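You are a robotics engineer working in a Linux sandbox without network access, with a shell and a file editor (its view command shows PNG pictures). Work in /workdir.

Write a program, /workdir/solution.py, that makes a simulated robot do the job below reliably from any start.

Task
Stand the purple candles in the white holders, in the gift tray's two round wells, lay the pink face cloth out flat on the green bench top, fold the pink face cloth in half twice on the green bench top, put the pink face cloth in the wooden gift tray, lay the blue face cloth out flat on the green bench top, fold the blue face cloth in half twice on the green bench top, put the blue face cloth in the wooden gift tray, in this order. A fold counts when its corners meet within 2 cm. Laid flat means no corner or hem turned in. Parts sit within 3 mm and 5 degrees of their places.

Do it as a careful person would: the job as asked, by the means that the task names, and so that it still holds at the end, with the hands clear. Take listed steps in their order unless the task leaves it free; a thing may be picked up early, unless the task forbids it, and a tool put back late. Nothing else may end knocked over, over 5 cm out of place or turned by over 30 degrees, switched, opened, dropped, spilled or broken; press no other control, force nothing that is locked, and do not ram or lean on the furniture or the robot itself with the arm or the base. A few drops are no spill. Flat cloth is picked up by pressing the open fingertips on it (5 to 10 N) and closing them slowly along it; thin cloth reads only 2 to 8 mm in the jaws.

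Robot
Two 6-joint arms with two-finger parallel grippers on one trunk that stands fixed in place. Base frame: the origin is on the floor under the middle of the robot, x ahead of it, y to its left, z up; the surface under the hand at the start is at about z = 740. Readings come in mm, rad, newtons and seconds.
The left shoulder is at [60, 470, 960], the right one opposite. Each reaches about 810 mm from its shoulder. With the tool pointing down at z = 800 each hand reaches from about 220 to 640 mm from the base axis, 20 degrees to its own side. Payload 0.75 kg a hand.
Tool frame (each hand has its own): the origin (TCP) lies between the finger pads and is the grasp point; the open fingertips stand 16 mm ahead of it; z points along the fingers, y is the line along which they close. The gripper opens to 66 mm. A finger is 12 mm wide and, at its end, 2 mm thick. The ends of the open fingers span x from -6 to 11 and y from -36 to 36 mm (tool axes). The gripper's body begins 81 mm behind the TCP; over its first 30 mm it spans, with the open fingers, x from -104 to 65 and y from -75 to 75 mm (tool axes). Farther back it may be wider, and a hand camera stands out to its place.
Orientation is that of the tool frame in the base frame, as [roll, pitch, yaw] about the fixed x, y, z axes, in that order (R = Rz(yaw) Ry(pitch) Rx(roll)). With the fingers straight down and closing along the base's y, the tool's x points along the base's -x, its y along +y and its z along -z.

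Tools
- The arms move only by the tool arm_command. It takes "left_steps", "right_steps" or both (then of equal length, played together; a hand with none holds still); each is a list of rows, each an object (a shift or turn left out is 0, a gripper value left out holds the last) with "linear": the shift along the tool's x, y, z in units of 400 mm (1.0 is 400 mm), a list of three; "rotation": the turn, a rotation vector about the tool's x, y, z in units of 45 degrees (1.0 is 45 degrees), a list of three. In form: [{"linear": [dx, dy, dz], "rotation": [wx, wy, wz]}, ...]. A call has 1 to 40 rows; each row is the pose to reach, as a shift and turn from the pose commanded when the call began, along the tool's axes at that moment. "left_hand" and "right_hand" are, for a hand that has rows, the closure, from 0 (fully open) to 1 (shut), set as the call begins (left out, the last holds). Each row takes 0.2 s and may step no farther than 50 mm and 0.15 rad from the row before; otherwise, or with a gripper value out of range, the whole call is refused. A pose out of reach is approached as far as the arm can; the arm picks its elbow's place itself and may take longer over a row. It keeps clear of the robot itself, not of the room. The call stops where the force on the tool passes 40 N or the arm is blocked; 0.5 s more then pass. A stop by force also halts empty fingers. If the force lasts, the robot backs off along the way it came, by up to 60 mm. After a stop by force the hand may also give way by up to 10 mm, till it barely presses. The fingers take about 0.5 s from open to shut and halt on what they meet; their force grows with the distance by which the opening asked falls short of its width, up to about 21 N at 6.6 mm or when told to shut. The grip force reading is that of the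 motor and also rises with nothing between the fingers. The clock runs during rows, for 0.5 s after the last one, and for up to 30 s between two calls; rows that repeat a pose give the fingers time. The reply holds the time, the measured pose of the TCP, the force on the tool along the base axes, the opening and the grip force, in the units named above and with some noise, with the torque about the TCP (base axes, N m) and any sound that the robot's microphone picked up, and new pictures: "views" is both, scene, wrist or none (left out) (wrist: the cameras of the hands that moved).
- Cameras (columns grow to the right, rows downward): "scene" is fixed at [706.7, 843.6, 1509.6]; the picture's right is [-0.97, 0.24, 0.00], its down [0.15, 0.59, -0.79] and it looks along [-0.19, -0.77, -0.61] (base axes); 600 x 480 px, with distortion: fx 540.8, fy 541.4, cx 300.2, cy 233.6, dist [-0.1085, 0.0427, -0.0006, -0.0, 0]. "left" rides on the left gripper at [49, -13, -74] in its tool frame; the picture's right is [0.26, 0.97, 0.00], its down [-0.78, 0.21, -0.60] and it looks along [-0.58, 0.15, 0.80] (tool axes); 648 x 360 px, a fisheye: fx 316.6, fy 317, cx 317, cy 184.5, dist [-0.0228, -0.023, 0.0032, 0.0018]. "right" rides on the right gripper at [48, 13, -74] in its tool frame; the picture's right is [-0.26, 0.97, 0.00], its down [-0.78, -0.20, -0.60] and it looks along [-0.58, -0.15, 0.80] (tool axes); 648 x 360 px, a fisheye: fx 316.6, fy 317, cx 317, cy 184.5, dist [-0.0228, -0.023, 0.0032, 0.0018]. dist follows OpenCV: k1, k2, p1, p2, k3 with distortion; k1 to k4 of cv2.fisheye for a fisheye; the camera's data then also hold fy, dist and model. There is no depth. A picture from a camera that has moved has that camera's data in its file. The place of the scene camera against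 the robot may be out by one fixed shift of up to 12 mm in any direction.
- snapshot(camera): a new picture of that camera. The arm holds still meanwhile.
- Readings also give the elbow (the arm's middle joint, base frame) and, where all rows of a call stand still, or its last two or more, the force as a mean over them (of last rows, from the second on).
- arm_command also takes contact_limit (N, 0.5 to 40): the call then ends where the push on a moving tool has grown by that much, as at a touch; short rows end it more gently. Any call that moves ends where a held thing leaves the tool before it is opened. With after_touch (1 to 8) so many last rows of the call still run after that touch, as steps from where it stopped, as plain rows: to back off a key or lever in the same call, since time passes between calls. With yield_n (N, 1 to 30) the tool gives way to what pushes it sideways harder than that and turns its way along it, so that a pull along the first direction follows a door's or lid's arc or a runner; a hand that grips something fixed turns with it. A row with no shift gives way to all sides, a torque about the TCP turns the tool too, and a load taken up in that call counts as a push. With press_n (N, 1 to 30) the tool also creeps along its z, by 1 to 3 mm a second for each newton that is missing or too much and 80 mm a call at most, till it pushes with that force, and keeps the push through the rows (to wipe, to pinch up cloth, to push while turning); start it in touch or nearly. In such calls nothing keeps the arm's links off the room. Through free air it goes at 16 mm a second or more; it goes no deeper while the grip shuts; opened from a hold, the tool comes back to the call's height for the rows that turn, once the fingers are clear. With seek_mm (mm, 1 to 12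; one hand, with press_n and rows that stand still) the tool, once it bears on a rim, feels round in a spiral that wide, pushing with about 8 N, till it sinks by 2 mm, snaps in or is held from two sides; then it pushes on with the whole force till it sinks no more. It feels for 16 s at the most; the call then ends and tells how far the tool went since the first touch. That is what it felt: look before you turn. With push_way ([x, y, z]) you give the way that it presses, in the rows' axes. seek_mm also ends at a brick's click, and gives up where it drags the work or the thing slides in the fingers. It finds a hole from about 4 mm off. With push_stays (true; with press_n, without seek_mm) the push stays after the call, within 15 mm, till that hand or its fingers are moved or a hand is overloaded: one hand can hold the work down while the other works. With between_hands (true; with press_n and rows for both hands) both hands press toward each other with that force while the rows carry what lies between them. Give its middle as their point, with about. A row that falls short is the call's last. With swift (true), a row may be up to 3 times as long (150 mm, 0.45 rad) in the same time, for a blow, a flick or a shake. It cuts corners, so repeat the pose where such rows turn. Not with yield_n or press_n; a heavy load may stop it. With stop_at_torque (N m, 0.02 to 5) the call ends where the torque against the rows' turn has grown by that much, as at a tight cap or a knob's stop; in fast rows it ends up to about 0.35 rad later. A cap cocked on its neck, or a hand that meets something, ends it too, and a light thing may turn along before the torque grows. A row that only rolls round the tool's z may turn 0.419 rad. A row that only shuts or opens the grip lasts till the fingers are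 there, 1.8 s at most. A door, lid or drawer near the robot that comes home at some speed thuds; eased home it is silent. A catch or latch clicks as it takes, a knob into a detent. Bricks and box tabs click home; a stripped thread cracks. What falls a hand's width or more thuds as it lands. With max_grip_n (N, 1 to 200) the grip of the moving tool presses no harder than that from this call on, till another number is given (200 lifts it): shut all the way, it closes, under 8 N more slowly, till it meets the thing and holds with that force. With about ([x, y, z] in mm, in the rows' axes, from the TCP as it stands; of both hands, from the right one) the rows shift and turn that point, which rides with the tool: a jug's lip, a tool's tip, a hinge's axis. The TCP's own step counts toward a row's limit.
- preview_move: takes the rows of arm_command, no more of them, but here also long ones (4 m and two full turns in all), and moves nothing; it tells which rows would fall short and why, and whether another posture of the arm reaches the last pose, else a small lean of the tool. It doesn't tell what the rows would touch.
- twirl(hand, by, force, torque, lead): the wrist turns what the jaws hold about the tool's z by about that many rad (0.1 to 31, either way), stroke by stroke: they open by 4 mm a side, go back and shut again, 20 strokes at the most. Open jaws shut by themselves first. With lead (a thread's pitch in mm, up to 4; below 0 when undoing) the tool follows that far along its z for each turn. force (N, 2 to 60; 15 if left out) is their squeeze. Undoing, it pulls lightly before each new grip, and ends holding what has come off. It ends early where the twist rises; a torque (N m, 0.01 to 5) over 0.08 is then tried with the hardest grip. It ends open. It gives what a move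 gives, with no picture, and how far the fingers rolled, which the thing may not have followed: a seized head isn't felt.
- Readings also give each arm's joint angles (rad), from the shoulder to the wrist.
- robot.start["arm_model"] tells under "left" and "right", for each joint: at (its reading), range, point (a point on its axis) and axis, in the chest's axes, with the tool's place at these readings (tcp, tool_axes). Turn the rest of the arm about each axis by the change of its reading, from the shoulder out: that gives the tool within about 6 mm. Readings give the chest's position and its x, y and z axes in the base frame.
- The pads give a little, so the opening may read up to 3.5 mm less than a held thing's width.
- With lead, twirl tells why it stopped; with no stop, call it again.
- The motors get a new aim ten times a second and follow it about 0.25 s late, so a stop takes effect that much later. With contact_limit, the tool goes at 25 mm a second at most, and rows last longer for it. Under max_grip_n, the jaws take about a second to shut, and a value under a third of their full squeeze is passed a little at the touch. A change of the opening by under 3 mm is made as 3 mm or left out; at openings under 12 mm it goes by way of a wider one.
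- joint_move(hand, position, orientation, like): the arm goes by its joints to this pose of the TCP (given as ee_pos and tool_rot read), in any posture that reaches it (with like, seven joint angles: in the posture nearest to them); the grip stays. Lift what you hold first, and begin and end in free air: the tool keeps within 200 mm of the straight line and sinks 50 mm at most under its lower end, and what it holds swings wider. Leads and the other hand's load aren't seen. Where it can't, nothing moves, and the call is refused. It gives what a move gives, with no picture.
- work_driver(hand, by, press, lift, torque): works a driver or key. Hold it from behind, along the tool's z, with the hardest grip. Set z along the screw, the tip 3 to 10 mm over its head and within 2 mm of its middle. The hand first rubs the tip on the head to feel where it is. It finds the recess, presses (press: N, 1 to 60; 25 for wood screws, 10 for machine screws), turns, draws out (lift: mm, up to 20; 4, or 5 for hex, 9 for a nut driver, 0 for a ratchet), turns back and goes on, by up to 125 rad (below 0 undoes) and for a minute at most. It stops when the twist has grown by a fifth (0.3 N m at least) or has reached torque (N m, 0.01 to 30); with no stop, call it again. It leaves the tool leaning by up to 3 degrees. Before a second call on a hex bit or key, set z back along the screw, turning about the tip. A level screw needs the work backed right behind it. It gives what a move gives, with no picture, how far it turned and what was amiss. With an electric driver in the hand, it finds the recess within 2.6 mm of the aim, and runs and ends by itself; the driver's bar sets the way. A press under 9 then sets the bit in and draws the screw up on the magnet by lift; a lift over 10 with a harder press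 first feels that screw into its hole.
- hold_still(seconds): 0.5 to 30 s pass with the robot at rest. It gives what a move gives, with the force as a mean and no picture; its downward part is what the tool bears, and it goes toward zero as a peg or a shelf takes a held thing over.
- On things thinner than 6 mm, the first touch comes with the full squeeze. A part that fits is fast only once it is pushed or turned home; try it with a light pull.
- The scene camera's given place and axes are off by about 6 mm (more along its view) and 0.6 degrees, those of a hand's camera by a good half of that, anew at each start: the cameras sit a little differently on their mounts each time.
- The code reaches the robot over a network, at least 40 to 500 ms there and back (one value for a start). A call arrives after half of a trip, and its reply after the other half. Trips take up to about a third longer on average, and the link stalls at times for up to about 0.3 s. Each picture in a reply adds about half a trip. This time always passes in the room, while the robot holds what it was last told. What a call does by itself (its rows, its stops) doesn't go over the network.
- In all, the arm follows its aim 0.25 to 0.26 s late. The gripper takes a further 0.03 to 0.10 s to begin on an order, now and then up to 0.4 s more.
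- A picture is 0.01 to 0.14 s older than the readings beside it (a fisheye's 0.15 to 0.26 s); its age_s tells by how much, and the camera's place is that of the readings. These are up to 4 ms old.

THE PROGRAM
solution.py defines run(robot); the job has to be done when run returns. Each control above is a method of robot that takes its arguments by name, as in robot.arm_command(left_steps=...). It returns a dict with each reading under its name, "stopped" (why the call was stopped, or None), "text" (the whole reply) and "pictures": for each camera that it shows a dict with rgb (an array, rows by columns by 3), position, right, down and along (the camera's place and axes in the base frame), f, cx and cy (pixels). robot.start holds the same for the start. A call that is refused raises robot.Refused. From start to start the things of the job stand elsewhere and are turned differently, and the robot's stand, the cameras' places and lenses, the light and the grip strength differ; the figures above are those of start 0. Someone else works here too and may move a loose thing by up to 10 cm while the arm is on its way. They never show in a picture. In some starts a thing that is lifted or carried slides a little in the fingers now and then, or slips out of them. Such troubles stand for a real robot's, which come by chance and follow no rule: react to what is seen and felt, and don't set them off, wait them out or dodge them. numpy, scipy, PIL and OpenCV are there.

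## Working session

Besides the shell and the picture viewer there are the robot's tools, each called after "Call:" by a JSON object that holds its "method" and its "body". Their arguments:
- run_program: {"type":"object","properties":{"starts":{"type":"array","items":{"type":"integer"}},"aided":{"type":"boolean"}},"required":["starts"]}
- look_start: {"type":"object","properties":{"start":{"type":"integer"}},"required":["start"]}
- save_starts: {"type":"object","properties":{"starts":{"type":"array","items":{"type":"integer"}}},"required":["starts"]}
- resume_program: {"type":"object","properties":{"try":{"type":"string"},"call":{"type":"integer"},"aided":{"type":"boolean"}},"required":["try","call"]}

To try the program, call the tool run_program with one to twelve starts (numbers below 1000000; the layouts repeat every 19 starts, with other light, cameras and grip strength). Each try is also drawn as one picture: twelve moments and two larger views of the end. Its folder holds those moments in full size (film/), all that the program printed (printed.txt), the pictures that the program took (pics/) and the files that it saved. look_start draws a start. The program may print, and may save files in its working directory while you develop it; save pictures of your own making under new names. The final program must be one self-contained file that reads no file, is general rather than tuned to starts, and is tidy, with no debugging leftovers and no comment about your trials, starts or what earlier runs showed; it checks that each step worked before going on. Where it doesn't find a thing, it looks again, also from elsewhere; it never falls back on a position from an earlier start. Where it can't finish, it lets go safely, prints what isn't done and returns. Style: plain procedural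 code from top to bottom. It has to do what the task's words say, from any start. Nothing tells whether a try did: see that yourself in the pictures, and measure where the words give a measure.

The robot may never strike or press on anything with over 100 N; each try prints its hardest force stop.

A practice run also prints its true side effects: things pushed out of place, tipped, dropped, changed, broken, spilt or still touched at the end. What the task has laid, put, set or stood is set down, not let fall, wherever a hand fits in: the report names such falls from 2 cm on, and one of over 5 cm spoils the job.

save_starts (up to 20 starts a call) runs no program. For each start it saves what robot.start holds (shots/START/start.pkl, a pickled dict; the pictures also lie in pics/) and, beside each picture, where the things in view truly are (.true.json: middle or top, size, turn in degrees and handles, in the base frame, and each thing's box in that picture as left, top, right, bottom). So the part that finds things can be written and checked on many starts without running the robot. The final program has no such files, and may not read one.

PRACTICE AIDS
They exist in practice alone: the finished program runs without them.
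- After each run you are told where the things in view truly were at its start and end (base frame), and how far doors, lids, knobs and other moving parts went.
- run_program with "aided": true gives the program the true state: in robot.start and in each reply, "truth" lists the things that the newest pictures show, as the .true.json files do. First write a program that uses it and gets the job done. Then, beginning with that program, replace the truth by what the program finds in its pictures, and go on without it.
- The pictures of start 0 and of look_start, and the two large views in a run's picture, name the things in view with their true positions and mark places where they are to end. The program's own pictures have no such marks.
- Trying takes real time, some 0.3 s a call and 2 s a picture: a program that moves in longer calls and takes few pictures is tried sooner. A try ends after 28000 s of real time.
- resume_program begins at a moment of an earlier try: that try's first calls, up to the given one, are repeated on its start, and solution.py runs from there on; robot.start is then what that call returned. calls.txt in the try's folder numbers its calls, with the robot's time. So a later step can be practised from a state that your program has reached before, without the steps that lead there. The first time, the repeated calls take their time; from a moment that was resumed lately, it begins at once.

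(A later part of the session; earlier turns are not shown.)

```bash
cd /workdir && cat src/p3_parts.py src/p4_seecloth.py
```

```text
# ---------------------------------------------------------------- getting to know the bench

def look_at_tray(hand, poses):
    """The hand's lines of sight to the tray from the first of the poses at which its picture shows the tray well."""
    for pose in poses:
        reply = go(hand, raised(hand, 130.0), pose, grip=OPEN, rest=2, views='wrist')
        calibrate_mount(hand, picture(hand, reply))
        motion, count = align_tray(picture(hand, reply), rig[hand]['pose'][:3], np.array([0.06, 0.06, 0.08, 12.0, 12.0, 5.0]))
        dbg('look_at_tray', hand, count, np.degrees(motion[:3]), motion[3:], rig[hand]['mount'])
        if count >= 80:
            nudge_hand(hand, motion)
            return sightlines(hand, reply)
    raise GiveUp('the %s camera does not find the tray' % hand)


def far_viewpoint(height):
    """A pose from which the left hand, which doesn't reach the tray, looks across to it."""
    outward = heading(arm_bearing('left', world['tray']))
    poses = (pose_at('left', at_height(world['tray'][:2] - back * outward, height), bearing(outward), 0.45 * outward)
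             for back in range(260, 900, 20))
    return next(pose for pose in poses if in_reach('left', pose))


def over_tray(along, height):
    return pose_at('right', from_tray([along, 0.0, height]), world['tray'][2])


def survey():
    """Find the bench and the tray, and bring both hands and the scene camera into one frame."""
    world['filled'] = [None, None]
    balance_colours()
    for attempt in itertools.count():
        reply = park(views='scene')
        if find_bench(picture('scene', reply)) and find_tray(picture('scene', reply)):
            break
        if attempt == 2:
            raise GiveUp('the green bench or the tray is not in view')
    world['eye'] = picture('scene', reply)['position']
    views = [look_at_tray('left', [far_viewpoint(height) for height in (190.0, 225.0, 260.0)])]
    park(['left'])
    views.append(look_at_tray('right', [over_tray(-200.0, 160.0), over_tray(-190.0, 195.0), over_tray(-180.0, 230.0)]))
    reply = go('right', over_tray(WELLS[0, 0], 75.0), speed=120.0, rest=2, views='wrist')
    if sight_on_tray('right', reply, []):
        views.append(sightlines('right', reply))
    calibrate_arms(views)


# ---------------------------------------------------------------- holders and candles

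def look_for_parts():
    """The loose holders and candles, and everything on the bench that a hand or a carried part must clear."""
    forget_nudges()
    pic = picture('scene', park(views='scene'))
    find_tray(pic)
    world['parts'] = [(kind, place) for kind in PARTS for place in find_parts(pic, kind, *world['bench'])]
    points = grid(*world['bench'], 10.0)
    cloth = np.maximum(colour(pic, 'pink'), colour(pic, 'blue'))
    heaps = np.minimum(plan_view(pic, cloth, points, 5.0), plan_view(pic, cloth, points, 25.0)) > 0.5
    world['heaps'] = points[heaps & on_bench(points, 25.0)]
    dbg('parts', [(k, p) for k, p in world['parts']])


def obstacles(apart_from):
    """Rows of x, y, radius and height for what stands on the bench, but for the part at the given place."""
    rows = [[*place, PARTS[kind]['radius'], PARTS[kind]['height'] + 7.0]
            for kind, place in world['parts'] if length(place - apart_from) > 30.0]
    rows += [[*place, 7.0, 50.0] for place in world['heaps']]
    rows += [[*place[:2], 2.0, TRAY_HEIGHT] for place in from_tray(at_height(
        grid(-TRAY_HALF, TRAY_HALF + 1.0, 20.0).reshape(-1, 2), 0.0))]
    rows += [[*from_tray(np.r_[well, 0.0])[:2], WELL_RADIUS, 56.0 if filled == 'holder' else 80.0]
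             for well, filled in zip(WELLS, world['filled']) if filled]
    return np.array(rows)


def best_grasp(hand, place, others):
    """The yaw and the forward lean that reach a place with the most room for the fingers, and their cost."""
    best = (np.inf, 0.0, 0.0)
    for swing in np.arange(-1.6, 1.61, 0.2):
        yaw = arm_bearing(hand, place) + swing
        fingers = place + np.outer([-42.0, 42.0], heading(yaw + np.pi / 2))
        room = (length(fingers[:, None] - others[:, :2]) - others[:, 2]).min()
        for lean in np.arange(0.0, 0.95 if abs(swing) < 0.9 else 0.01, 0.05):
            if all(in_reach(hand, pose_at(hand, at_height(place, h), yaw, lean * heading(yaw))) for h in (25.0, 110.0)):
                cost = 0.05 * abs(swing) + (0.5 + lean if lean else 0.0) + max(0.0, 25.0 - room) / 25.0
                best = min(best, (cost, yaw, lean))
                break
    return best


def holds(hand, kind):
    return abs(rig[hand]['width'] + 0.5 - 2 * PARTS[kind]['radius']) < 3.5


def see_held_part(hand, kind, pic, axis_spread):
    """Measure where the part sits in the fingers (tool frame)."""
    arm = rig[hand]
    spread = np.array([axis_spread, axis_spread, 1e-3, 3.0, 3.0, 3.0])
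    top, axis = arm['pose'][:3] + arm['axes'] @ arm['top'], arm['axes'] @ arm['axis']
    fits = [fit_part(pic, kind, top, axis, spread)]
    if fits[0][2] < 40:
        slid = [fit_part(pic, kind, top - slide * axis, axis, spread) for slide in (-7.0, 7.0, 14.0, 21.0)]
        fits += [fit for fit in slid if fit[2] > max(33, fits[0][2] + 5)]
    top, axis, count = max(fits, key=lambda fit: fit[2])
    if count > 28:
        arm['top'], arm['axis'] = arm['axes'].T @ (top - arm['pose'][:3]), arm['axes'].T @ axis
    dbg('held', kind, count, len(fits), arm['top'], np.degrees(arm['axis'][:2]), 'top', top, np.degrees(axis[:2]))


def pick_part(hand, kind, place, yaw, lean):
    """Close in on a part by the hand's camera, grip it near its top and lift it; False if it isn't held."""
    arm, part = rig[hand], PARTS[kind]

    def over(height):
        return pose_at(hand, at_height(place, height), yaw, lean * heading(yaw))

    go(hand, raised(hand, 115.0), over(115.0), grip=OPEN)
    for search in (45.0, 20.0, 20.0):
        pic = picture(hand, go(hand, over(92.0), speed=120.0, rest=2, views='wrist'))
        seen = find_parts(pic, kind, place - search, place + search, 1.0)
        if not seen:
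            return False
        top, _, count = fit_part(pic, kind, at_height(seen[0], part['height']), UP, np.array([0.01, 0.01, 1e-3, 4, 4, 3]))
        dbg('pick', hand, kind, 'expected', place, 'seen', seen[0], top, count)
        place = top[:2]
        if not in_reach(hand, shifted(over(part['height']), np.r_[-12.0 * heading(arm_bearing(hand, place)), 0.0])):
            return False
        if length(place - tip_of(arm['pose'])[:2]) < 10.0:
            break
    height = top[2] - TABLE
    go(hand, over(height + 14.0), speed=100.0)
    go(hand, over(height - part['grip']), speed=80.0)
    if length(tip_of(arm['pose']) - at_height(place, height - part['grip'])) > 2.5:
        go(hand, over(height - part['grip']))
    stay([hand], 3, grip=0.0)
    if not holds(hand, kind):
        stay([hand], 2, grip=OPEN)
        return False
    arm['top'] = arm['axes'].T @ (top - arm['pose'][:3]) * [1, 0, 1]
    arm['axis'] = unit(arm['axes'].T @ UP * [1, 0, 1])
    reply = go(hand, shifted(arm['pose'], UP * 22.0), speed=120.0, rest=1, views='wrist')
    if holds(hand, kind):
        see_held_part(hand, kind, picture(hand, reply), 0.02)
    return holds(hand, kind)


def pose_for_foot(hand, kind, foot, yaw):
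    """The pose that has the held part upright with the middle of its foot at a point."""
    arm = rig[hand]
    pose = pose_at(hand, foot, yaw)
    axis = tool_axes(pose) @ arm['axis']
    pose[4:] = unit(axis[:2]) * np.arccos(min(1.0, axis[2]))
    pose[:3] = foot - tool_axes(pose) @ (arm['top'] - PARTS[kind]['height'] * arm['axis'])
    return pose


def foot_of(hand, kind):
    arm = rig[hand]
    return arm['pose'][:3] + arm['axes'] @ (arm['top'] - PARTS[kind]['height'] * arm['axis'])


def carry_part(hand, kind, goal, yaw):
    """Carry the held part over what lies in its way to a point."""
    start = foot_of(hand, kind)
    others = obstacles(start[:2])
    gaps = length(np.linspace(start[:2], goal[:2], 30)[:, None] - others[:, :2]).min(axis=0) - others[:, 2]
    height = max(others[gaps < 55.0, 3].max(initial=0.0) + 16.0, 25.0, goal[2] - TABLE)
    go(hand, pose_for_foot(hand, kind, at_height(start[:2], height), rig[hand]['pose'][3]), speed=120.0)
    if holds(hand, kind):
        go(hand, pose_for_foot(hand, kind, at_height(goal[:2], height), yaw), speed=160.0)
    return holds(hand, kind)


def let_go_of_part(hand):
    stay([hand], 2, grip=OPEN)
    return go(hand, shifted(rig[hand]['pose'], UP * 55.0), speed=150.0, rest=2, views='wrist')


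def set_part_down(hand, kind, place, yaw):
    if carry_part(hand, kind, at_height(place, 25.0), yaw):
        go(hand, pose_for_foot(hand, kind, at_height(place, 10.0), yaw), speed=100.0)
        go(hand, pose_for_foot(hand, kind, at_height(place, -9.0), yaw), speed=20.0, contact_limit=7.0)
        let_go_of_part(hand)


def free_place(hand, origin, lean):
    """A place with room around it that this hand reaches at its lean, and the right hand upright."""
    others, best = obstacles(origin), (-np.inf, None)
    for place in grid(*world['bench'], 15.0).reshape(-1, 2):
        yaw = arm_bearing(hand, place)
        if (on_bench(place, 55.0) and in_reach('right', pose_at('right', at_height(place, 160.0), 0.0))
                and in_reach(hand, pose_at(hand, at_height(place, 130.0), yaw, lean * heading(yaw)))):
            room = (length(place - others[:, :2]) - others[:, 2]).min()
            best = max(best, (min(room, 75.0) - 0.02 * length(place - origin), place), key=lambda entry: entry[0])
    return best[1] if best[0] > 32.0 else None


def covered_by(pic, cylinders):
    """The pixels covered by upright cylinders, each given by its foot, radius and height."""
    mask = np.zeros(pic['dark'].shape, np.uint8)
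    for foot, radius, height in cylinders:
        rings = np.concatenate([circle_edges(foot + UP * z, radius, 24)[:, 0] for z in (0.0, height)])
        cv2.fillConvexPoly(mask, cv2.convexHull(project(pic, rings).astype(np.int32)), 1)
    return mask > 0


def filled_wells():
    return [(from_tray(np.r_[well, BLOCK_HEIGHT]), WELL_RADIUS, 30.0 if filled == 'holder' else 50.0)
            for well, filled in zip(WELLS, world['filled']) if filled]


def sight_on_tray(hand, reply, cylinders):
    """Correct the hand's pose by the tray in its picture; False if the tray isn't where it was."""
    pic, spread = picture(hand, reply), np.array([0.01, 0.01, 0.015, 5.0, 5.0, 2.5])
    motion, count = align_tray(pic, rig[hand]['pose'][:3], spread, covered_by(pic, cylinders + filled_wells()))
    dbg('quiet sight', count, np.degrees(motion[:3]), motion[3:])
    found = count >= 30 and length(motion[3:]) < 14.0
    if found:
        nudge_hand(hand, motion)
    return found


def sight_on_mouth(hand, kind, reply, mouth):
    """Measure the held part and the rim that it has to pass in one picture; None if the rim doesn't show."""
    see_held_part(hand, kind, picture(hand, reply), 0.015)
    held = [(foot_of(hand, kind), PARTS[kind]['radius'], PARTS[kind]['height'])]
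    sight_on_tray(hand, reply, held)
    pic, held = picture(hand, reply), [(foot_of(hand, kind), PARTS[kind]['radius'] - 0.5, PARTS[kind]['height'])]
    radii = [WELL_RADIUS] if kind == 'holder' else [HOLDER_BORE, PARTS['holder']['radius'] - 0.2]
    edges = np.concatenate([circle_edges(mouth, radius, 140 // len(radii)) for radius in radii])
    fits = [fit_edges(pic, edges, mouth, np.array([1e-3, 1e-3, 1e-3, 2.0, 2.0, 1e-3]), widths, hidden=covered_by(pic, held))
            for widths in ((3, 2, 2), (9, 5, 3, 2))]
    motion, count = max(fits, key=lambda fit: fit[1])
    dbg('mouth', [f[1] for f in fits], motion[3:], 'foot', foot_of(hand, kind) - mouth - motion[3:])
    return mouth + motion[3:] if count >= 14 else None


def seat_part(hand, kind, well):
    """Lower the held part into a well, or into the holder in it, till it is just over the floor there."""
    floor = TRAY_FLOOR if kind == 'holder' else TRAY_FLOOR + HOLDER_FLOOR
    rim = BLOCK_HEIGHT if kind == 'holder' else TRAY_FLOOR + PARTS['holder']['height']
    depth = min(rim - floor, PARTS[kind]['height'] - PARTS[kind]['grip'] - 2.0)
    mouth, yaw = from_tray(np.r_[well, rim]), world['tray'][2]

    def lower_to(gap, **options):
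        return go(hand, pose_for_foot(hand, kind, mouth + UP * gap, yaw), **options)

    if not carry_part(hand, kind, mouth + UP * 22.0, yaw):
        return False
    for _ in range(4):
        sighted = False
        for gap in (16.0, 9.0):
            reply = lower_to(gap, speed=80.0, rest=2, views='wrist')
            if not holds(hand, kind):
                return False
            seen = sight_on_mouth(hand, kind, reply, mouth)
            if seen is not None:
                mouth, sighted = seen, True
        if not sighted:
            return False
        for _ in range(4):
            lower_to(3.5)
            dbg('foot', foot_of(hand, kind) - mouth)
            if length((foot_of(hand, kind) - mouth)[:2]) < 1.1:
                break
        reply = lower_to(-7.0, speed=25.0, rest=1, contact_limit=6.0, views='wrist')
        see_held_part(hand, kind, picture(hand, reply), 0.04)
        dbg('in', foot_of(hand, kind) - mouth)
        if foot_of(hand, kind)[2] < mouth[2] - 3.5:
            lower_to(2.0 - depth, speed=50.0)
            dbg('down', foot_of(hand, kind) - mouth)
            if foot_of(hand, kind)[2] < mouth[2] + 9.0 - depth:
                return True
        go(hand, shifted(rig[hand]['pose'], UP * (mouth[2] + 22.0 - foot_of(hand, kind)[2])), speed=120.0)
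    return False


def shows_seated(hand, kind, well, reply):
    """Whether the hand's picture shows the part upright at its full depth."""
    foot = from_tray(np.r_[well, TRAY_FLOOR if kind == 'holder' else TRAY_FLOOR + HOLDER_FLOOR])
    radius, height = PARTS[kind]['radius'], PARTS[kind]['height']
    sight_on_tray(hand, reply, [(foot + UP * 19.0, WELL_RADIUS, height - 19.0)])
    pic, top = picture(hand, reply), foot + UP * height
    if kind == 'candle':
        rim = PARTS['holder']['height'] - HOLDER_FLOOR
        expected = covered_by(pic, [(foot + UP * rim, radius, height - rim)]) & ~pic['dark']
        seen = (colour(pic, 'purple') > 0) & covered_by(pic, [(foot + UP * rim, 1.6 * radius, height - 15.0)])
        dbg('seated', kind, (expected & seen).sum() / max(1, (expected | seen).sum()))
        return (expected & seen).sum() > 0.55 * (expected | seen).sum()
    motion, count = fit_edges(pic, part_edges(kind, top, UP, pic['position'])[:-32], top,
                              np.array([0.05, 0.05, 1e-3, 3.0, 3.0, 3.0]), (10, 6, 3, 2))
    dbg('seated', kind, count, np.degrees(motion[:3]), motion[3:])
    return count > 18 and length(motion[3:5]) < 7.0 and abs(motion[5]) < 9.0


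def leave_seated(hand, kind, well):
    """Let go of the part; whether it is then seen in its place, from near or from higher up."""
    if shows_seated(hand, kind, well, let_go_of_part(hand)):
        return True
    return shows_seated(hand, kind, well, go(hand, shifted(rig[hand]['pose'], [-15.0, 0.0, 35.0]), rest=2, views='wrist'))


def stand_part(kind, index):
    """Bring a holder into a well, or a candle into the holder there."""
    for _ in range(8):
        look_for_parts()
        places = [place for name, place in world['parts'] if name == kind]
        if not places:
            continue
        grasps = [(best_grasp(hand, place, obstacles(place)), hand, place) for hand in HANDS for place in places]
        (_, yaw, lean), hand, place = min(grasps, key=lambda entry: entry[0][0] + 0.5 * (entry[1] == 'left')
                                          + 1e-4 * length(entry[2] - world['tray'][:2]))
        direct = hand == 'right' and lean == 0.0
        if not direct:
            lean = max(lean, 0.25)
            stop = free_place(hand, place, lean)
        dbg('stand', kind, index, hand, place, yaw, lean)
        if not pick_part(hand, kind, place, yaw, lean):
            continue
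        place = foot_of(hand, kind)[:2]
        if not direct:
            set_part_down(hand, kind, stop, arm_bearing(hand, stop))
        elif seat_part(hand, kind, WELLS[index]):
            if leave_seated(hand, kind, WELLS[index]):
                world['filled'][index] = kind
                return
        elif holds(hand, kind):
            set_part_down(hand, kind, place, yaw)
    raise GiveUp('a %s could not be stood in its place' % kind)


def stand_candles():
    far_first = np.argsort([from_tray(np.r_[well, 0.0])[1] for well in WELLS])
    for kind in ('holder', 'candle'):
        for index in far_first:
            stand_part(kind, index)
    forget_nudges()


# ---------------------------------------------------------------- seeing cloth

def cloth_colour(pic, name):
    """Where the picture has the cloth's colour, which fades toward white in bright light."""
    red, blue = pic['red'], pic['blue']
    faded = (red < -0.02) & (blue > 0.1) if name == 'blue' else (red > 0.03) & (blue > -0.04) & (blue < 0.14 + 0.3 * red)
    return (colour(pic, name) > 0) | (faded & (pic['log'].max(axis=2) > np.log(140.0)))


def clear_of_fingers(pic, points):
    """Whether a hand's camera sees these points past its fingers and past the cloth in them."""
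    arm = rig[pic['camera']]
    rays, tip = (points - pic['position']) @ arm['axes'], (tip_of(arm['pose']) - pic['position']) @ arm['axes']
    aside = np.abs(rays[..., 1] / rays[..., 2] - tip[1] / tip[2]) - arm['width'] / 2 / tip[2]
    return -rays[..., 0] / rays[..., 2] < np.interp(aside, [-0.06, -0.04, 0.0, 0.6], [1.2, 0.41, 0.41, 0.64])


def cloth_plan(pic, name, points, foot=0.0):
    """For points of a plan: +1 under the cloth, -1 beside it and 0 where the picture doesn't tell."""
    other = (pic['greenness'] > 0.08) | (pic['log'].max(axis=2) > np.log(50.0))
    signs = np.where(cloth_colour(pic, name), 1.0, -1.0 * other) * ~covered_by(pic, filled_wells())
    plan = np.minimum(plan_view(pic, signs, points, foot), plan_view(pic, signs, points, foot + LAYER))
    low, high = world['bench']
    known = np.all((points > low - [60.0, -4.0]) & (points < high + [0.0, -4.0 if name == 'blue' else 60.0]), axis=-1)
    if pic['camera'] in HANDS:
        known &= clear_of_fingers(pic, at_height(points, foot))
    return (plan * known).astype(np.float32)


def cloth_outline(pic, name, foot=0.0, region=None):
    """The cloth's outline on the bench, counterclockwise in steps of 2 mm; None if it doesn't show."""
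    low, high = world['bench'] + [[-60.0], [60.0]] if region is None else region
    plan = cloth_plan(pic, name, grid(low, high, 1.5), foot)
    patch = biggest_patch(cv2.GaussianBlur(plan, (0, 0), 1.0) > 0.1)
    if patch.sum() < 1500:
        return None
    contours, _ = cv2.findContours(patch.astype(np.uint8), cv2.RETR_EXTERNAL, cv2.CHAIN_APPROX_NONE)
    points = low + 1.5 * max(contours, key=len)[:, 0, ::-1]
    points = sum(np.roll(points, k, axis=0) for k in (-1, 0, 1)) / 3
    way = np.r_[0.0, np.cumsum(length(np.diff(points, axis=0)))]
    return np.stack([np.interp(np.arange(0.0, way[-1], 2.0), way, values) for values in points.T], axis=1)


def area(outline):
    return cv2.contourArea(outline.astype(np.float32))


def side_of(direction, way):
    """An edge's direction and the direction into the cloth, for an edge that runs with (1) or against (-1) the outline."""
    return unit(direction), turned(unit(direction), way * np.pi / 2)


def outline_corners(outline):
    """The outline's corners, each with its two sides and with how much it looks like a corner of the cloth (0 to 1)."""
    def chords(near, far):
        return [np.roll(outline, -way * far, axis=0) - np.roll(outline, -way * near, axis=0) for way in (1, -1)]

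    def bends(near, far):
        after, before = chords(near, far)
        return wrap(bearing(after.T) - bearing(-before.T))

    bend, sharp, true_bend = bends(0, 10), bends(1, 6), bends(3, 16)
    corners = []
    for index in np.flatnonzero((bend == maximum_filter1d(bend, 21, mode='wrap')) & (bend > 0.55)):
        sides = [side_of(chord[index], way) for chord, way in zip(chords(3, 16), (1, -1))]
        rightness = np.interp(true_bend[index], [0.7, 1.15, 1.45, 1.8, 2.4], [0.05, 0.4, 1.0, 1.0, 0.6])
        sharpness = np.clip(sharp[index] / max(true_bend[index], 0.7) / 0.85, 0.3, 1.0)
        place = outline[index] - 3.0 * unit(sides[0][0] + sides[1][0])
        corners.append({'index': index, 'place': place, 'sides': sides, 'inset': 17.0, 'merit': rightness * sharpness})
    return corners


def straight_run(outline, index, way):
    """The points of the outline from one of them on, as far as they keep close to a straight line."""
    points = outline[(index + way * np.arange(min(150, len(outline) // 2))) % len(outline)] - outline[index]
    count = 2
    while count < len(points) and np.abs(points[:count] @ turned(unit(points[count]), np.pi / 2)).max() < 9.0:
        count += 1
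    return outline[index] + points[:count]


def rectangle(outline, forward=(1.0, 0.0)):
    """The outline as a rectangle: its middle, its axis nearest to forward, its sides along and across that, and its misfit."""
    angle = np.radians(cv2.minAreaRect(outline.astype(np.float32))[2])
    axis = max((heading(angle + k * np.pi / 2) for k in range(4)), key=lambda direction: direction @ forward)
    axes = np.array([axis, turned(axis, np.pi / 2)])
    local = outline @ axes.T
    low, high = np.percentile(local, [8, 92], axis=0)
    beyond = np.maximum(low - local, local - high).max(axis=1)
    gaps = [length(local - corner).min() for corner in itertools.product(*zip(low, high))]
    return {'middle': (low + high) / 2 @ axes, 'axes': axes, 'sides': high - low,
            'misfit': max(np.abs(beyond).max(), max(gaps))}


def corner_of(shape, far, left, inset):
    """A rectangle's corner (far and left are 1 or -1), held across the side that runs to the left or the right."""
    forward, sideways = -far * shape['axes'][0], -left * shape['axes'][1]
    place = shape['middle'] + shape['sides'] / 2 * [far, left] @ shape['axes']
    return {'place': place, 'sides': [(sideways, forward), (forward, sideways)], 'inset': inset}


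def edge_hold(place, side):
    return {'place': place, 'sides': [side, (-side[0], side[1])], 'inset': 0.0}


def other_side(hold):
    return {**hold, 'sides': hold['sides'][::-1]}


def sight_hold(pic, name, hold, search, swing=0.45, least=0.5):
    """Put a corner or a point of an edge where the picture shows it; False if there is none near."""
    is_corner, arm = hold['inset'] > 0.0, 28 if pic['camera'] in HANDS else 50
    offsets = grid([-search - arm] * 2, [search + arm + 1] * 2, 1.0)
    plan = cloth_plan(pic, name, hold['place'] + offsets)
    known, window, total = (plan != 0).astype(np.float32), grid((-arm, -arm), (arm + 1, arm + 1), 1.0), 0.0
    for along, inward in hold['sides']:
        responses = []
        for angle in np.linspace(-swing, swing, 9):
            u, v = window @ turned(along, angle), window @ turned(inward, angle)
            strips = [((u > 0) & (u < arm) & (np.abs(v) < 5.0)) * np.clip(sign * v, 0.0, 1.0) for sign in (1, -1)]
            inner, outer = (strip / strip.sum() for strip in strips)
            in_view = np.minimum(cv2.filter2D(known, -1, inner), cv2.filter2D(known, -1, outer))
            contrast = np.minimum(cv2.filter2D(plan, -1, inner - outer) / 2, in_view)
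            responses.append(contrast / np.maximum(in_view, 0.6) - 0.1 * abs(angle))
        total = total + np.max(responses, axis=0) / 2
    astray = length(offsets) > search if is_corner else np.abs(offsets @ hold['sides'][0][0]) > 1.0
    scores = (total - 0.15 * (length(offsets) / search) ** 2 - 9.0 * astray).ravel()
    best = scores.argmax()
    dbg('quiet sight', pic['camera'], hold['place'], offsets.reshape(-1, 2)[best], float(total.ravel()[best]))
    if total.ravel()[best] < least:
        return False
    hold['place'] = hold['place'] + offsets.reshape(-1, 2)[best]
    return True


def layer_corners(pic, name, corner, foot, layers):
    """In a picture from above: the uppermost layer's corner, then all points where the outline has a corner.

    The uppermost layer is the evenly lit patch that is bounded by the shadows of the steps.
    """
    corner = dict(corner)
    sight_hold(pic, name, corner, 25, 0.2)
    local = grid((-25.0, -25.0), (45.0, 45.0), 0.5)
    points, top = corner['place'] + local @ np.array(corner['sides'][0]), foot + layers * LAYER
    light = np.log(cv2.GaussianBlur(np.asarray(pic['rgb'], np.float32).sum(axis=2), (0, 0), 1.0) + 24.0)
    even = np.hypot(*np.gradient(plan_view(pic, light, points, top))) < 0.025
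    _, patches = cv2.connectedComponents(cv2.erode(even.astype(np.uint8), np.ones((5, 5))), connectivity=4)
    inside = patches[(local.min(axis=2) > 24.0) & (patches > 0)]
    face = patches == np.bincount(inside, minlength=1).argmax()
    cloth = np.maximum(plan_view(pic, cloth_colour(pic, name), points, (foot + top) / 2), face)
    cloth = biggest_patch(cv2.GaussianBlur(cloth, (0, 0), V['blur']) > 0.5)
    pointed = cloth & (ring_mean(cloth.astype(np.float32), 0.0, V['r'], 0.5) < V['t']) & (local.max(axis=2) < 30.0)
    dump('layers', local=local, points=points, face=face, cloth=cloth, pointed=pointed, top=top)
    return np.vstack([points[face][local[face].sum(axis=1).argmin()] - 2.5 * sum(corner['sides'][0]), points[pointed]])
```

```bash
cd /workdir && cat src/p5_cloth.py
```

```text
# ---------------------------------------------------------------- taking hold of cloth

def hull_of(pose):
    return pose[:3] + HULL @ tool_axes(pose).T


def can_take(hand, pose):
    """Whether the hand reaches a pose, clear of its stand, the tray, the candles and what stands beside the bench."""
    points = hull_of(pose)
    local = to_tray(points)
    least = np.select([points[:, 0] < STAND_FRONT + 16.0, length(local[:, None, :2] - WELLS).min(axis=1) < 50.0,
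                       np.all(np.abs(local[:, :2]) < TRAY_HALF + 12.0, axis=1),
                       np.abs(points[:, 1] - world['bench'][:, 1].mean()) > np.ptp(world['bench'][:, 1]) / 2 + 45.0],
                      [135.0, 88.0, TRAY_HEIGHT + 8.0, 80.0], 15.0)
    return np.all(local[:, 2] > least) and abs(pose[3] - arm_bearing(hand, pose)) < 2.6 and in_reach(hand, pose)


def clears_arm(pose, other, other_pose):
    """Whether a hand in this pose keeps away from the other arm."""
    arm = rig[other]['shoulder'] + np.linspace(0.0, 0.85, 12)[:, None] * wrist_offset(other, other_pose)
    return length(hull_of(pose)[:, None, :2] - arm[:, :2]).min() > 110.0


def holding(hands):
    return all(0.4 < rig[hand]['width'] < 22.0 for hand in hands)


def carry(stations, **options):
    """Take cloth through stations, each a pose by hand; None if it slipped or the hands were held up."""
    reply = move({hand: [station[hand] for station in stations] for hand in stations[0]}, **options)
    arrived = all(length(rig[hand]['pose'][:3] - pose[:3]) < 45.0 for hand, pose in stations[-1].items())
    if not (arrived and holding(stations[0])): dbg('CARRY FAILED', arrived, [rig[h]['width'] for h in stations[0]])
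    return reply if arrived and holding(stations[0]) else None


def pressing(hands, force):
    way = np.mean([rig[hand]['sent_axes'].T @ -UP for hand in hands], axis=0)
    return {'press_n': force, 'push_way': way.tolist()}


def let_go_of_cloth(hands, opening=40.0):
    stay(hands, 2, grip=opening)
    move({hand: [raised(hand, 60.0)] for hand in hands})


def look_at_holds(name, holds, poses, look):
    """Bring the hands, turned as in poses, over their holds and correct these; gives the hands that don't see theirs."""
    back, past, search = look
    paths = {}
    for hand, pose in poses.items():
        view = backed(shifted(pose, at_height(holds[hand]['place'] + past * heading(pose[3]), 0.0) - tip_of(pose)), back)
        view = reaching(hand, tip_of(view), view[3], view[4:])
        paths[hand] = [raised(hand, 130.0), shifted(view, UP * 25.0), view] if look == FAR_LOOK else [view]
    reply = move(paths, speed=200.0 if look == FAR_LOOK else 140.0, grip=30.0, rest=2, views='wrist')
    return [hand for hand in holds if not sight_hold(picture(hand, reply), name, holds[hand], search)]


def pinch_ways(hand, hold, swings, wanted_lean):
    """The cost, the lean and the pose of each way in which a hand can pinch a hold across its first side."""
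    (along, inward), ways = hold['sides'][0], []
    tip = at_height(hold['place'] + hold['inset'] * along + 8.0 * inward, 0.0)
    for swing, lean in itertools.product(swings, np.arange(-0.6, 0.86, 0.06)):
        pose = rolled_pose(hand, tip, bearing(along) + swing, lean, 0.08 * inward)
        if in_reach(hand, backed(pose, 100.0)) and can_take(hand, shifted(pose, UP * -4.0)):
            ways.append((abs(np.sin(swing)) + abs(lean - wanted_lean), lean, pose))
    return ways


def hand_extent(lean):
    """How far a hand stands out from its fingertips in the direction in which it faces."""
    return max(104.0 * np.cos(lean) - 100.0 * np.sin(lean), 50.0 - 216.0 * np.sin(lean))


def pinch_poses(holds):
    """The best poses for one hand or for both to pinch their holds, or None."""
    if len(holds) == 1:
        (hand, hold), = holds.items()
        ways = [way for choice in (hold, other_side(hold))
                for way in pinch_ways(hand, choice, (0.0, 0.5, -0.5, np.pi, np.pi + 0.5, np.pi - 0.5), 0.0)]
        return {hand: min(ways, key=lambda way: way[0])[2]} if ways else None
    spacing = length(holds['left']['place'] - holds['right']['place']) - sum(hold['inset'] for hold in holds.values())
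    ways = itertools.product(*(pinch_ways(hand, holds[hand], (0.0, 0.25, -0.25, 0.5, -0.5), 0.24) for hand in HANDS))
    for left, right in sorted(ways, key=lambda pair: pair[0][0] + pair[1][0]):
        if (hand_extent(left[1]) + hand_extent(right[1]) + 20.0 < spacing
                and clears_arm(left[2], 'right', right[2]) and clears_arm(right[2], 'left', left[2])):
            return {'left': left[2], 'right': right[2]}
    return None


def touch_down(poses, opening, force):
    """Press the open fingertips on the bench or the cloth; gives the height of each hand's lower fingertip."""
    hands = list(poses)
    move({hand: [raised(hand, 32.0)] + [shifted(pose, UP * height) for height in (28.0, 11.0, 0.0)]
          for hand, pose in poses.items()}, speed=[120.0, 140.0, 100.0, 40.0], grip=opening)
    stay(hands, 6, **pressing(hands, force))
    return {hand: tip_of(rig[hand]['pose'])[2] - abs(rig[hand]['axes'][2, 1]) * opening / 2 - TABLE for hand in hands}


def pinch(poses):
    """Pinch up cloth; gives the hands that come away empty."""
    hands, heights = list(poses), touch_down(poses, 40.0, 6.5)
    stay(hands, 4, grip=0.0, **pressing(hands, 6.5))
    for hand in hands: dbg('pinched', hand, poses[hand], 'z %.1f' % heights[hand], tip_of(rig[hand]['pose']) - tip_of(poses[hand]), 'B', 'W', rig[hand]['width'])
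    empty = [hand for hand in hands if not holding([hand])]
    if empty:
        let_go_of_cloth(hands)
    return empty


def take_holds(name, holds, doubts):
    """Close in on holds by the hands' cameras and pinch them; False, with the places noted as doubtful, if that fails."""
    places, poses = {hand: hold['place'] for hand, hold in holds.items()}, pinch_poses(holds)
    for look in (FAR_LOOK, NEAR_LOOK):
        unseen = look_at_holds(name, holds, poses, look)
        poses = pinch_poses(holds)
        if unseen or poses is None:
            dbg('NOT SIGHTED' if poses else 'NO POSES')
            doubts += [(places[hand], 0.3 if unseen or len(holds) == 1 else 0.55) for hand in unseen or holds]
            return False
    empty = pinch(poses)
    doubts += [(places[hand], 0.6) for hand in empty]
    return not empty


def scoop(hand, name, corner, lean, steps):
    """Grip all layers of a folded cloth's side edge by a near corner; False if the hand comes away empty.

    Each step tells how far the lower finger has slid under the edge, and how far inward and above it the upper one is.
    """
    inward, forward = corner['sides'][0]
    view = {hand: rolled_pose(hand, at_height(corner['place'], 0.0), bearing(forward), lean, 0.45 * inward)}
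    if any(look_at_holds(name, {hand: corner}, view, look) for look in (FAR_LOOK, NEAR_LOOK)):
        return False
    edge = edge_hold(corner['place'] + corner['inset'] * forward, (forward, inward))

    def jaws(under, gap, rise, lift=0.0):
        tip = at_height(edge['place'] + (under + gap / 2) * inward, lift + rise / 2)
        return rolled_pose(hand, tip, bearing(forward), lean, np.arctan2(rise, gap) * inward), np.hypot(gap, rise)

    if look_at_holds(name, {hand: edge}, {hand: jaws(*steps[0])[0]}, NEAR_LOOK):
        return False
    pose, opening = jaws(*steps[0])
    lowest = touch_down({hand: pose}, opening, V['force'])[hand]
    for step in steps[1:]:
        pose, opening = jaws(*step)
        go(hand, shifted(pose, UP * np.clip(lowest, -5.0, 5.0)), speed=25.0, grip=opening, rest=1, **pressing([hand], V['force']))
    stay([hand], 4 if V['grip'] > 100 else 6, grip=0.0, max_grip_n=V['grip'], **pressing([hand], V['force']))
    dbg('scooped', hand, 'z %.1f depth %.1f' % (lowest, (tip_of(rig[hand]['pose'])[:2] - edge['place']) @ inward), 'W', rig[hand]['width'], 'lean %.2f' % lean)
    return holding([hand])


# ---------------------------------------------------------------- laying a cloth out flat

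def work_line():
    """The y of a flat cloth's middle: beside the tray, far enough from it for the cameras to see its edge."""
    gap = 46.0 if world['eye'][1] < world['tray'][1] else 36.0
    return max(world['tray'][1] + TRAY_HALF[1] + gap + CLOTH / 2, -40.0)


def drag_out(hand):
    """Let the cloth hang from one hand and draw it out along the bench; gives the doubt about the place let go."""
    start, thin = max(world['tray'][1] + TRAY_HALF[1] + 55.0, -45.0), rig[hand]['width'] < THIN
    end = min(start + 355.0, world['bench'][1, 1] - 40.0) if hand == 'left' else start + 150.0
    pose = rig[hand]['pose']
    lifted = [raised(hand, 190.0 if pose[1] > start - 100.0 else 340.0), reaching(hand, at_height([385.0, start + 60.0], 375.0), 0.0)]
    drawn = [reaching(hand, at_height([385.0, y], height), 0.0)
             for y, height in ((start, 360.0), ((start + end) / 2, 185.0), (end, 10.0))]
    if carry([{hand: pose} for pose in lifted], speed=200.0):
        carry([{hand: pose} for pose in drawn], speed=170.0)
    let_go_of_cloth([hand], 50.0)
    return [(rig[hand]['pose'][:2], 0.65 if thin else 0.45)]


def facing_pair(middle, height, spacing):
    """Poses of both hands that hold a hem across the robot's front."""
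    lean = next(lean for lean in np.arange(0.25 if height > 100.0 else 0.15, 1.5, 0.05) if 2 * hand_extent(lean) + 20.0 < spacing)
    return {hand: reaching(hand, at_height(middle + [0.0, SIDE[hand] * spacing / 2], height),
                           -SIDE[hand] * np.pi / 2, np.array([0.0, -SIDE[hand] * lean])) for hand in HANDS}


def lay_down(holds):
    """Let the cloth hang between both hands and lay it down toward the robot; gives the doubts about the places let go."""
    full, corners = CLOTH - 35.0, [SIDE[hand] for hand in HANDS if holds[hand]['inset'] > 0.0]
    gap, near = length(tip_of(rig['left']['pose']) - tip_of(rig['right']['pose'])), 304.0
    trust = {hand: 0.6 if rig[hand]['width'] < THIN else 0.35 for hand in HANDS}
    spacing = min(full, gap + (15.0 if len(corners) == 2 else 3.0))
    across = work_line() + sum(corners) * (full - spacing) / 2
    across = next((y for y in across + np.arange(0.0, 150.0, 10.0)
                   if can_take('right', facing_pair(np.array([near, y]), 6.0, spacing)['right'])), across + 150.0)
    top = 280.0 if len(corners) == 2 else 340.0
    start, hung = {hand: raised(hand, 50.0) for hand in HANDS}, facing_pair(np.array([470.0, across]), top, spacing)
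    stations = [start]
    for share in (0.25, 0.5, 0.75):
        poses = {hand: start[hand] + share * (hung[hand] - start[hand]) for hand in HANDS}
        line = tip_of(poses['left']) - tip_of(poses['right'])
        stations.append({hand: shifted(poses[hand], SIDE[hand] * unit(line) * (gap - length(line)) / 2) for hand in HANDS})
    way = [facing_pair(np.array([x, across]), height, spacing)
           for x, height in ((610.0, top), (470.0, 160.0), (near + 37.0, 40.0), (near, 6.0))]
    if not (carry(stations + [hung], speed=170.0) and carry(way[:1], rest=1) and carry(way[1:], speed=150.0)):
        return free_hands()
    let_go_of_cloth(HANDS)
    return [(rig[hand]['pose'][:2], trust[hand]) for hand in HANDS]


def free_hands():
    """After a move that went wrong: lay down what still hangs from a hand, and open both."""
    high = [hand for hand in HANDS if holding([hand]) and tip_of(rig[hand]['pose'])[2] > TABLE + 45.0]
    shut = [hand for hand in HANDS if rig[hand]['width'] < 22.0 and hand not in high[:1]]
    if shut:
        let_go_of_cloth(shut)
    if not high:
        return []
    park([hand for hand in HANDS if hand != high[0]])
    return drag_out(high[0])


def hem_holds(outline, corners):
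    """Pairs of holds along a stretch of the outline that begins at a corner, each with its merit."""
    pairs = []
    for first, second in itertools.permutations(corners, 2):
        line = second['place'] - first['place']
        facing = min(first['sides'][0][0] @ unit(line), -second['sides'][1][0] @ unit(line))
        if 0.75 * CLOTH < length(line) < CLOTH + 18.0 and facing > 0.8:
            pairs.append((1.5 * first['merit'] * second['merit'] * facing, first, other_side(second)))
    for corner, way in itertools.product(corners, (1, -1)):
        run = straight_run(outline, corner['index'], way)
        span = min(length(run[-1] - corner['place']) - 18.0, CLOTH - 20.0)
        if span > 135.0:
            index = np.abs(length(run - corner['place']) - span).argmin()
            point = edge_hold(run[index], side_of(run[index - 20] - run[index], -way))
            pairs.append((0.9 * corner['merit'] * span / CLOTH, corner if way == 1 else other_side(corner), point))
    return pairs


def spread_out(name, outline, both_hands, doubts):
    """One move toward a flat cloth: lay it down by a hem if both hands can take one, else draw it out by a corner."""
    corners = outline_corners(outline)
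    for corner in corners:
        corner['merit'] *= np.prod([trust for place, trust in doubts if length(corner['place'] - place) < 38.0])
        corner['merit'] *= 1.0 if on_bench(corner['place'], -20.0) else 0.3
    options = [(merit, dict(zip(HANDS, holds))) for merit, *pair in hem_holds(outline, corners) if both_hands
               for holds in (pair, pair[::-1]) if merit > 0.33
               and unit(holds[0]['place'] - holds[1]['place'])[1] > -0.35]
    options.sort(key=lambda option: -option[0] - 0.01 * unit(option[1]['left']['place'] - option[1]['right']['place'])[1])
    toward_camera = unit(world['eye'][:2] - outline.mean(axis=0))
    corners.sort(key=lambda corner: -corner['merit'] * (1.0 + 0.3 * unit(corner['place'] - outline.mean(axis=0)) @ toward_camera))
    options += [(corner['merit'], {hand: corner}) for hand in HANDS for corner in corners]
    for merit, holds in options:
        if pinch_poses(holds):
            dbg('PLAN', '%.2f' % merit, {h: (x['place'], x['inset']) for h, x in holds.items()})
            if take_holds(name, holds, doubts):
                doubts[:] = lay_down(holds) if len(holds) == 2 else drag_out(*holds)
            return len(holds)
    raise GiveUp('the %s face cloth is out of reach' % name)


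def make_room(name, pic):
    """Draw a cloth that waits its turn out of the place where the other one is spread; False if there is no need."""
    outline = cloth_outline(pic, name)
    if outline is None:
        return False
    inside = np.minimum(575.0 - outline[:, 0], work_line() + CLOTH / 2 + 30.0 - outline[:, 1])
    index = inside.argmax()
    holds = {'left': edge_hold(outline[index], side_of(outline[(index + 6) % len(outline)] - outline[index - 6], 1))}
    if inside[index] < 0.0 or not pinch_poses(holds):
        return False
    dbg('MAKE ROOM', outline[index], inside[index])
    if take_holds(name, holds, []):
        goal = np.array([640.0, world['bench'][1, 1] - 90.0])
        carry([{'left': pose} for pose in (raised('left', 120.0), *(reaching('left', at_height(goal, height), 0.0) for height in (120.0, 35.0)))])
        let_go_of_cloth(['left'])
    return True


# ---------------------------------------------------------------- folding and packing

def far_corners(shape):
    return {hand: corner_of(shape, 1, SIDE[hand], 17.0) for hand in HANDS}


def fold_once(name, shape):
    """Bring the far corners onto the near ones with both hands; False if that went wrong.

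    Drawing the cloth taut first tells how much of it went into the fingers. The upper half is laid a little to the
    right, as the second fold takes up more of the lower half.
    """
    holds, (forward, left) = far_corners(shape), shape['axes']
    if not take_holds(name, holds, []):
        return False
    tell(name, 'pinched')
    goals = {hand: corner_of(shape, -1, SIDE[hand], hold['inset']) for hand, hold in holds.items()}
    taut = {hand: reaching(hand, at_height(tip_of(rig[hand]['pose'])[:2] + 18.0 * forward, 9.0), rig[hand]['pose'][3],
                           rig[hand]['pose'][4:]) for hand in HANDS}
    if carry([taut], speed=60.0) is None:
        return False
    starts = {hand: rig[hand]['pose'] for hand in HANDS}
    tell(name, 'taut'); dbg('taut tips', [tip_of(p) for p in starts.values()], 'insets', [round(g['inset']) for g in goals.values()])
    for hand, goal in goals.items():
        goal['place'] += holds[hand]['place'] - far_corners(shape)[hand]['place'] + 38.0 * forward

    def station(share, height, twist=0.0, aside=0.0):
        poses = {}
        for hand, goal in goals.items():
            start, tip, along = starts[hand], tip_of(starts[hand])[:2], goal['sides'][0][0]
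            gathered = np.clip(CLOTH - (tip - goal['place']) @ forward, 8.0, 42.0)
            end = goal['place'] + (goal['inset'] + V['slack'] * (aside > 0)) * along + (gathered - 3.0 + 5.0 * SIDE[hand]) * forward - aside * left
            yaw = start[3] + min(1.0, 2 * share) * wrap(bearing(along) - start[3])
            poses[hand] = reaching(hand, at_height(tip * (1 - share) + end * share, height), yaw - SIDE[hand] * twist,
                                   start[4:] * (1 - share) + 0.28 * heading(yaw) * share)
        return poses

    arc = [(0.06, 38.0), (0.25, 82.0), (0.5, 98.0, 0.1), (0.7, 86.0, 0.25), (0.83, 62.0, 0.35)]
    reply = carry([station(*step) for step in arc], speed=120.0, rest=2, views='wrist')
    if reply is None:
        return False
    for hand, goal in goals.items():
        sight_hold(picture(hand, reply), name, goal, 26, 0.2, 0.7)
    tell(name, 'arc'); dbg('goals', [g['place'] for g in goals.values()], 'gathered', [round(CLOTH - (tip_of(starts[h])[:2] - g['place']) @ forward) for h, g in goals.items()])
    if carry([station(0.96, 28.0, 0.0, 6.0), station(1.0, 13.0, 0.0, 6.0)], speed=60.0, rest=1) is None:
        return False
    tell(name, 'down')
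    let_go_of_cloth(HANDS, 30.0)
    return True


def fold_again(name, shape):
    """Draw the strip to the left and turn its left half over like a page; False if that went wrong."""
    hand, lean, held = 'left', 0.15, corner_of(shape, -1, 1, 38.0)
    V['force'] = 5.5; V['grip'] = 200.0
    if not scoop(hand, name, held, lean, [(-9.0, 45.0, 6.5)]):
        return False
    tip, span, inset = tip_of(rig[hand]['pose'])[:2], CLOTH - 33.0, held['inset']

    def page(place, height, roll, axis, twist=0.0):
        yaw = bearing(axis) - np.pi / 2 - twist
        return {hand: rolled_pose(hand, at_height(place, height), yaw, lean - 0.5 * twist, roll * axis)}

    x, axis = max(tip[0], 350.0), heading(np.pi / 2 - 0.07)
    nearest = next(y for y in np.arange(0.0, 400.0, 5.0) if in_reach(hand, page([x, y], 25.0, 0.5, axis)[hand]))
    start = np.array([x, max(nearest + span - 15.0, world['tray'][1] + 215.0 + span, tip[1] + 25.0)])
    reply = carry([{hand: shifted(rig[hand]['pose'], UP * 14.0)}, page(start, 20.0, -0.45, axis)], speed=120.0, rest=1, views='scene')
    if reply is None:
        return False
    start, forward = tip_of(rig[hand]['pose'])[:2], turned(axis, -np.pi / 2)
    corner = {'place': start - span * axis - inset * forward, 'sides': [(forward, axis), (axis, forward)], 'inset': inset}
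    seen = sight_hold(picture('scene', reply), name, corner, 60, 0.3)
    tell(name, 'dragged')
    dbg('tail', corner['place'], seen, 'W', rig[hand]['width'], 'tip', tip_of(rig[hand]['pose']))

    def station(share, height, roll, twist=0.0, back=0.0):
        line = start - corner['place']
        axis = turned(unit(line), np.arcsin(inset / length(line)))
        forward = turned(axis, -np.pi / 2)
        end = corner['place'] + (inset + 7.0) * forward + 30.0 * axis
        return page(start + share * (end - start) - back * forward, height, roll, axis, twist)

    arc = [(0.06, 42.0, -0.3), (0.25, 78.0, -0.1), (0.5, 92.0, 0.2, 0.1, 9.0), (0.66, 84.0, 0.35, 0.2, 17.0), (0.8, 66.0, 0.4, 0.3, 24.0)]
    reply = carry([station(*step) for step in arc], speed=120.0, rest=2, views='wrist')
    if reply is None:
        return False
    seen = sight_hold(picture(hand, reply), name, corner, 22, 0.2, 0.7)
    tell(name, 'arc2')
    if carry([station(0.94, 46.0, 0.45, 0.0, 4.0), station(1.0, 36.0, 0.45)], speed=60.0, rest=1) is None:
        return False
    dbg('fold 2 at', tip_of(rig[hand]['pose']), 'W', rig[hand]['width'], 'edge', corner['place'], seen)
    stay([hand], 2, grip=58.0)
    go(hand, station(1.08, 60.0, 0.4)[hand], station(1.1, 90.0, 0.3)[hand], speed=80.0)
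    return True


def put_in_tray(name, shape):
    """Carry the folded cloth by its open edge and lay it in the tray; False if it didn't get there."""
    hand, corner, (forward, inward) = 'right', corner_of(shape, -1, -1, 42.0), shape['axes']
    steps, hang, k, flat = SCOOPS[V['s3']], 0.7, V['down'], V['rel']
    last = -76.0 + steps[0][0] + steps[0][1]
    rise = [(8.0, 22.0, 0.75), (32.0, 68.0, hang), (62.0, 117.0, hang), (62.0, 165.0, hang)]
    way = [(last + 100.0 * k, 165.0, hang), (last + 95.0 * k, 117.0, hang), (last + 50.0 * k, 72.0, (hang + flat) / 2),
           (last + 16.0 * k, 38.0, flat), (last, 22.0, flat)]
    yaw = world['tray'][2]

    def station(across, height, roll, lean):
        tip = from_tray([SPOTS[name] - shape['sides'][0] / 2 + corner['inset'], across, height])
        return rolled_pose(hand, tip, yaw, lean, roll * heading(yaw + np.pi / 2))

    def lifted(inside, height, roll, lean):
        tip = at_height(corner['place'] + corner['inset'] * forward + inside * inward, height)
        return rolled_pose(hand, tip, bearing(forward), lean, roll * inward)

    def reaches(lean):
        poses = [lifted(30.0, 10.0, 0.37, lean)] + [lifted(45.0 + d, h, r, lean) for d, h, r in rise] + [station(*step, lean) for step in way]
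        return all(in_reach(hand, pose) for pose in poses)

    lean = next(filter(reaches, np.arange(-0.2, 0.7, 0.05)), 0.7)
    V['force'] = 6.0; V['grip'] = V['grip3']
    if not scoop(hand, name, corner, lean, steps):
        return False
    tell(name, 'scooped')
    inside = (tip_of(rig[hand]['pose'])[:2] - corner['place']) @ inward
    up = [{hand: lifted(inside + d, h, r, lean)} for d, h, r in rise]
    if not carry(up[:2], speed=80.0, rest=2, views='wrist'):
        return False
    dbg('lifted W', rig[hand]['width']); tell(name, 'lifted')
    if not carry(up[2:] + [{hand: station(*way[0], lean)}], speed=120.0, rest=2):
        return False
    if not carry([{hand: station(*step, lean)} for step in way[1:]], speed=80.0, rest=1, views='wrist'):
        return False
    tell(name, 'laid')
    stay([hand], 2, grip=34.0, max_grip_n=200.0)
    go(hand, station(last - 22.0, 48.0, flat - 0.05, lean), station(last - 38.0, 100.0, 0.4, lean), speed=80.0)
    return True


def take_out(shape):
    """Pinch a cloth in the tray by its uppermost corner and draw it out on the bench again."""
    tip = at_height(corner_of(shape, -1, -1, 0.0)['place'] + [30.0, 42.0] @ shape['axes'], 18.0)
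    touch_down({'right': reaching('right', tip, world['tray'][2])}, 62.0, 7.0)
    stay(['right'], 7, grip=0.0, max_grip_n=7.0, **pressing(['right'], 7.0))
    stay(['right'], 2, grip=0.0, max_grip_n=200.0)
    dbg('take out', 'W', rig['right']['width'])
    return drag_out('right') if holding(['right']) else free_hands()


def has_shape(shape, folds):
    """Whether the outline is that of a cloth that lies flat (0 folds) or is neatly folded once or twice."""
    wanted = np.array([[CLOTH, CLOTH], [CLOTH / 2 + 3.0, CLOTH + 4.0], [CLOTH / 2 + 6.0, CLOTH / 2 + 5.0]])[folds]
    return np.abs(shape['sides'] - wanted).max() < 16.0 and shape['misfit'] < (17.0, 19.0, 24.0)[folds]
```

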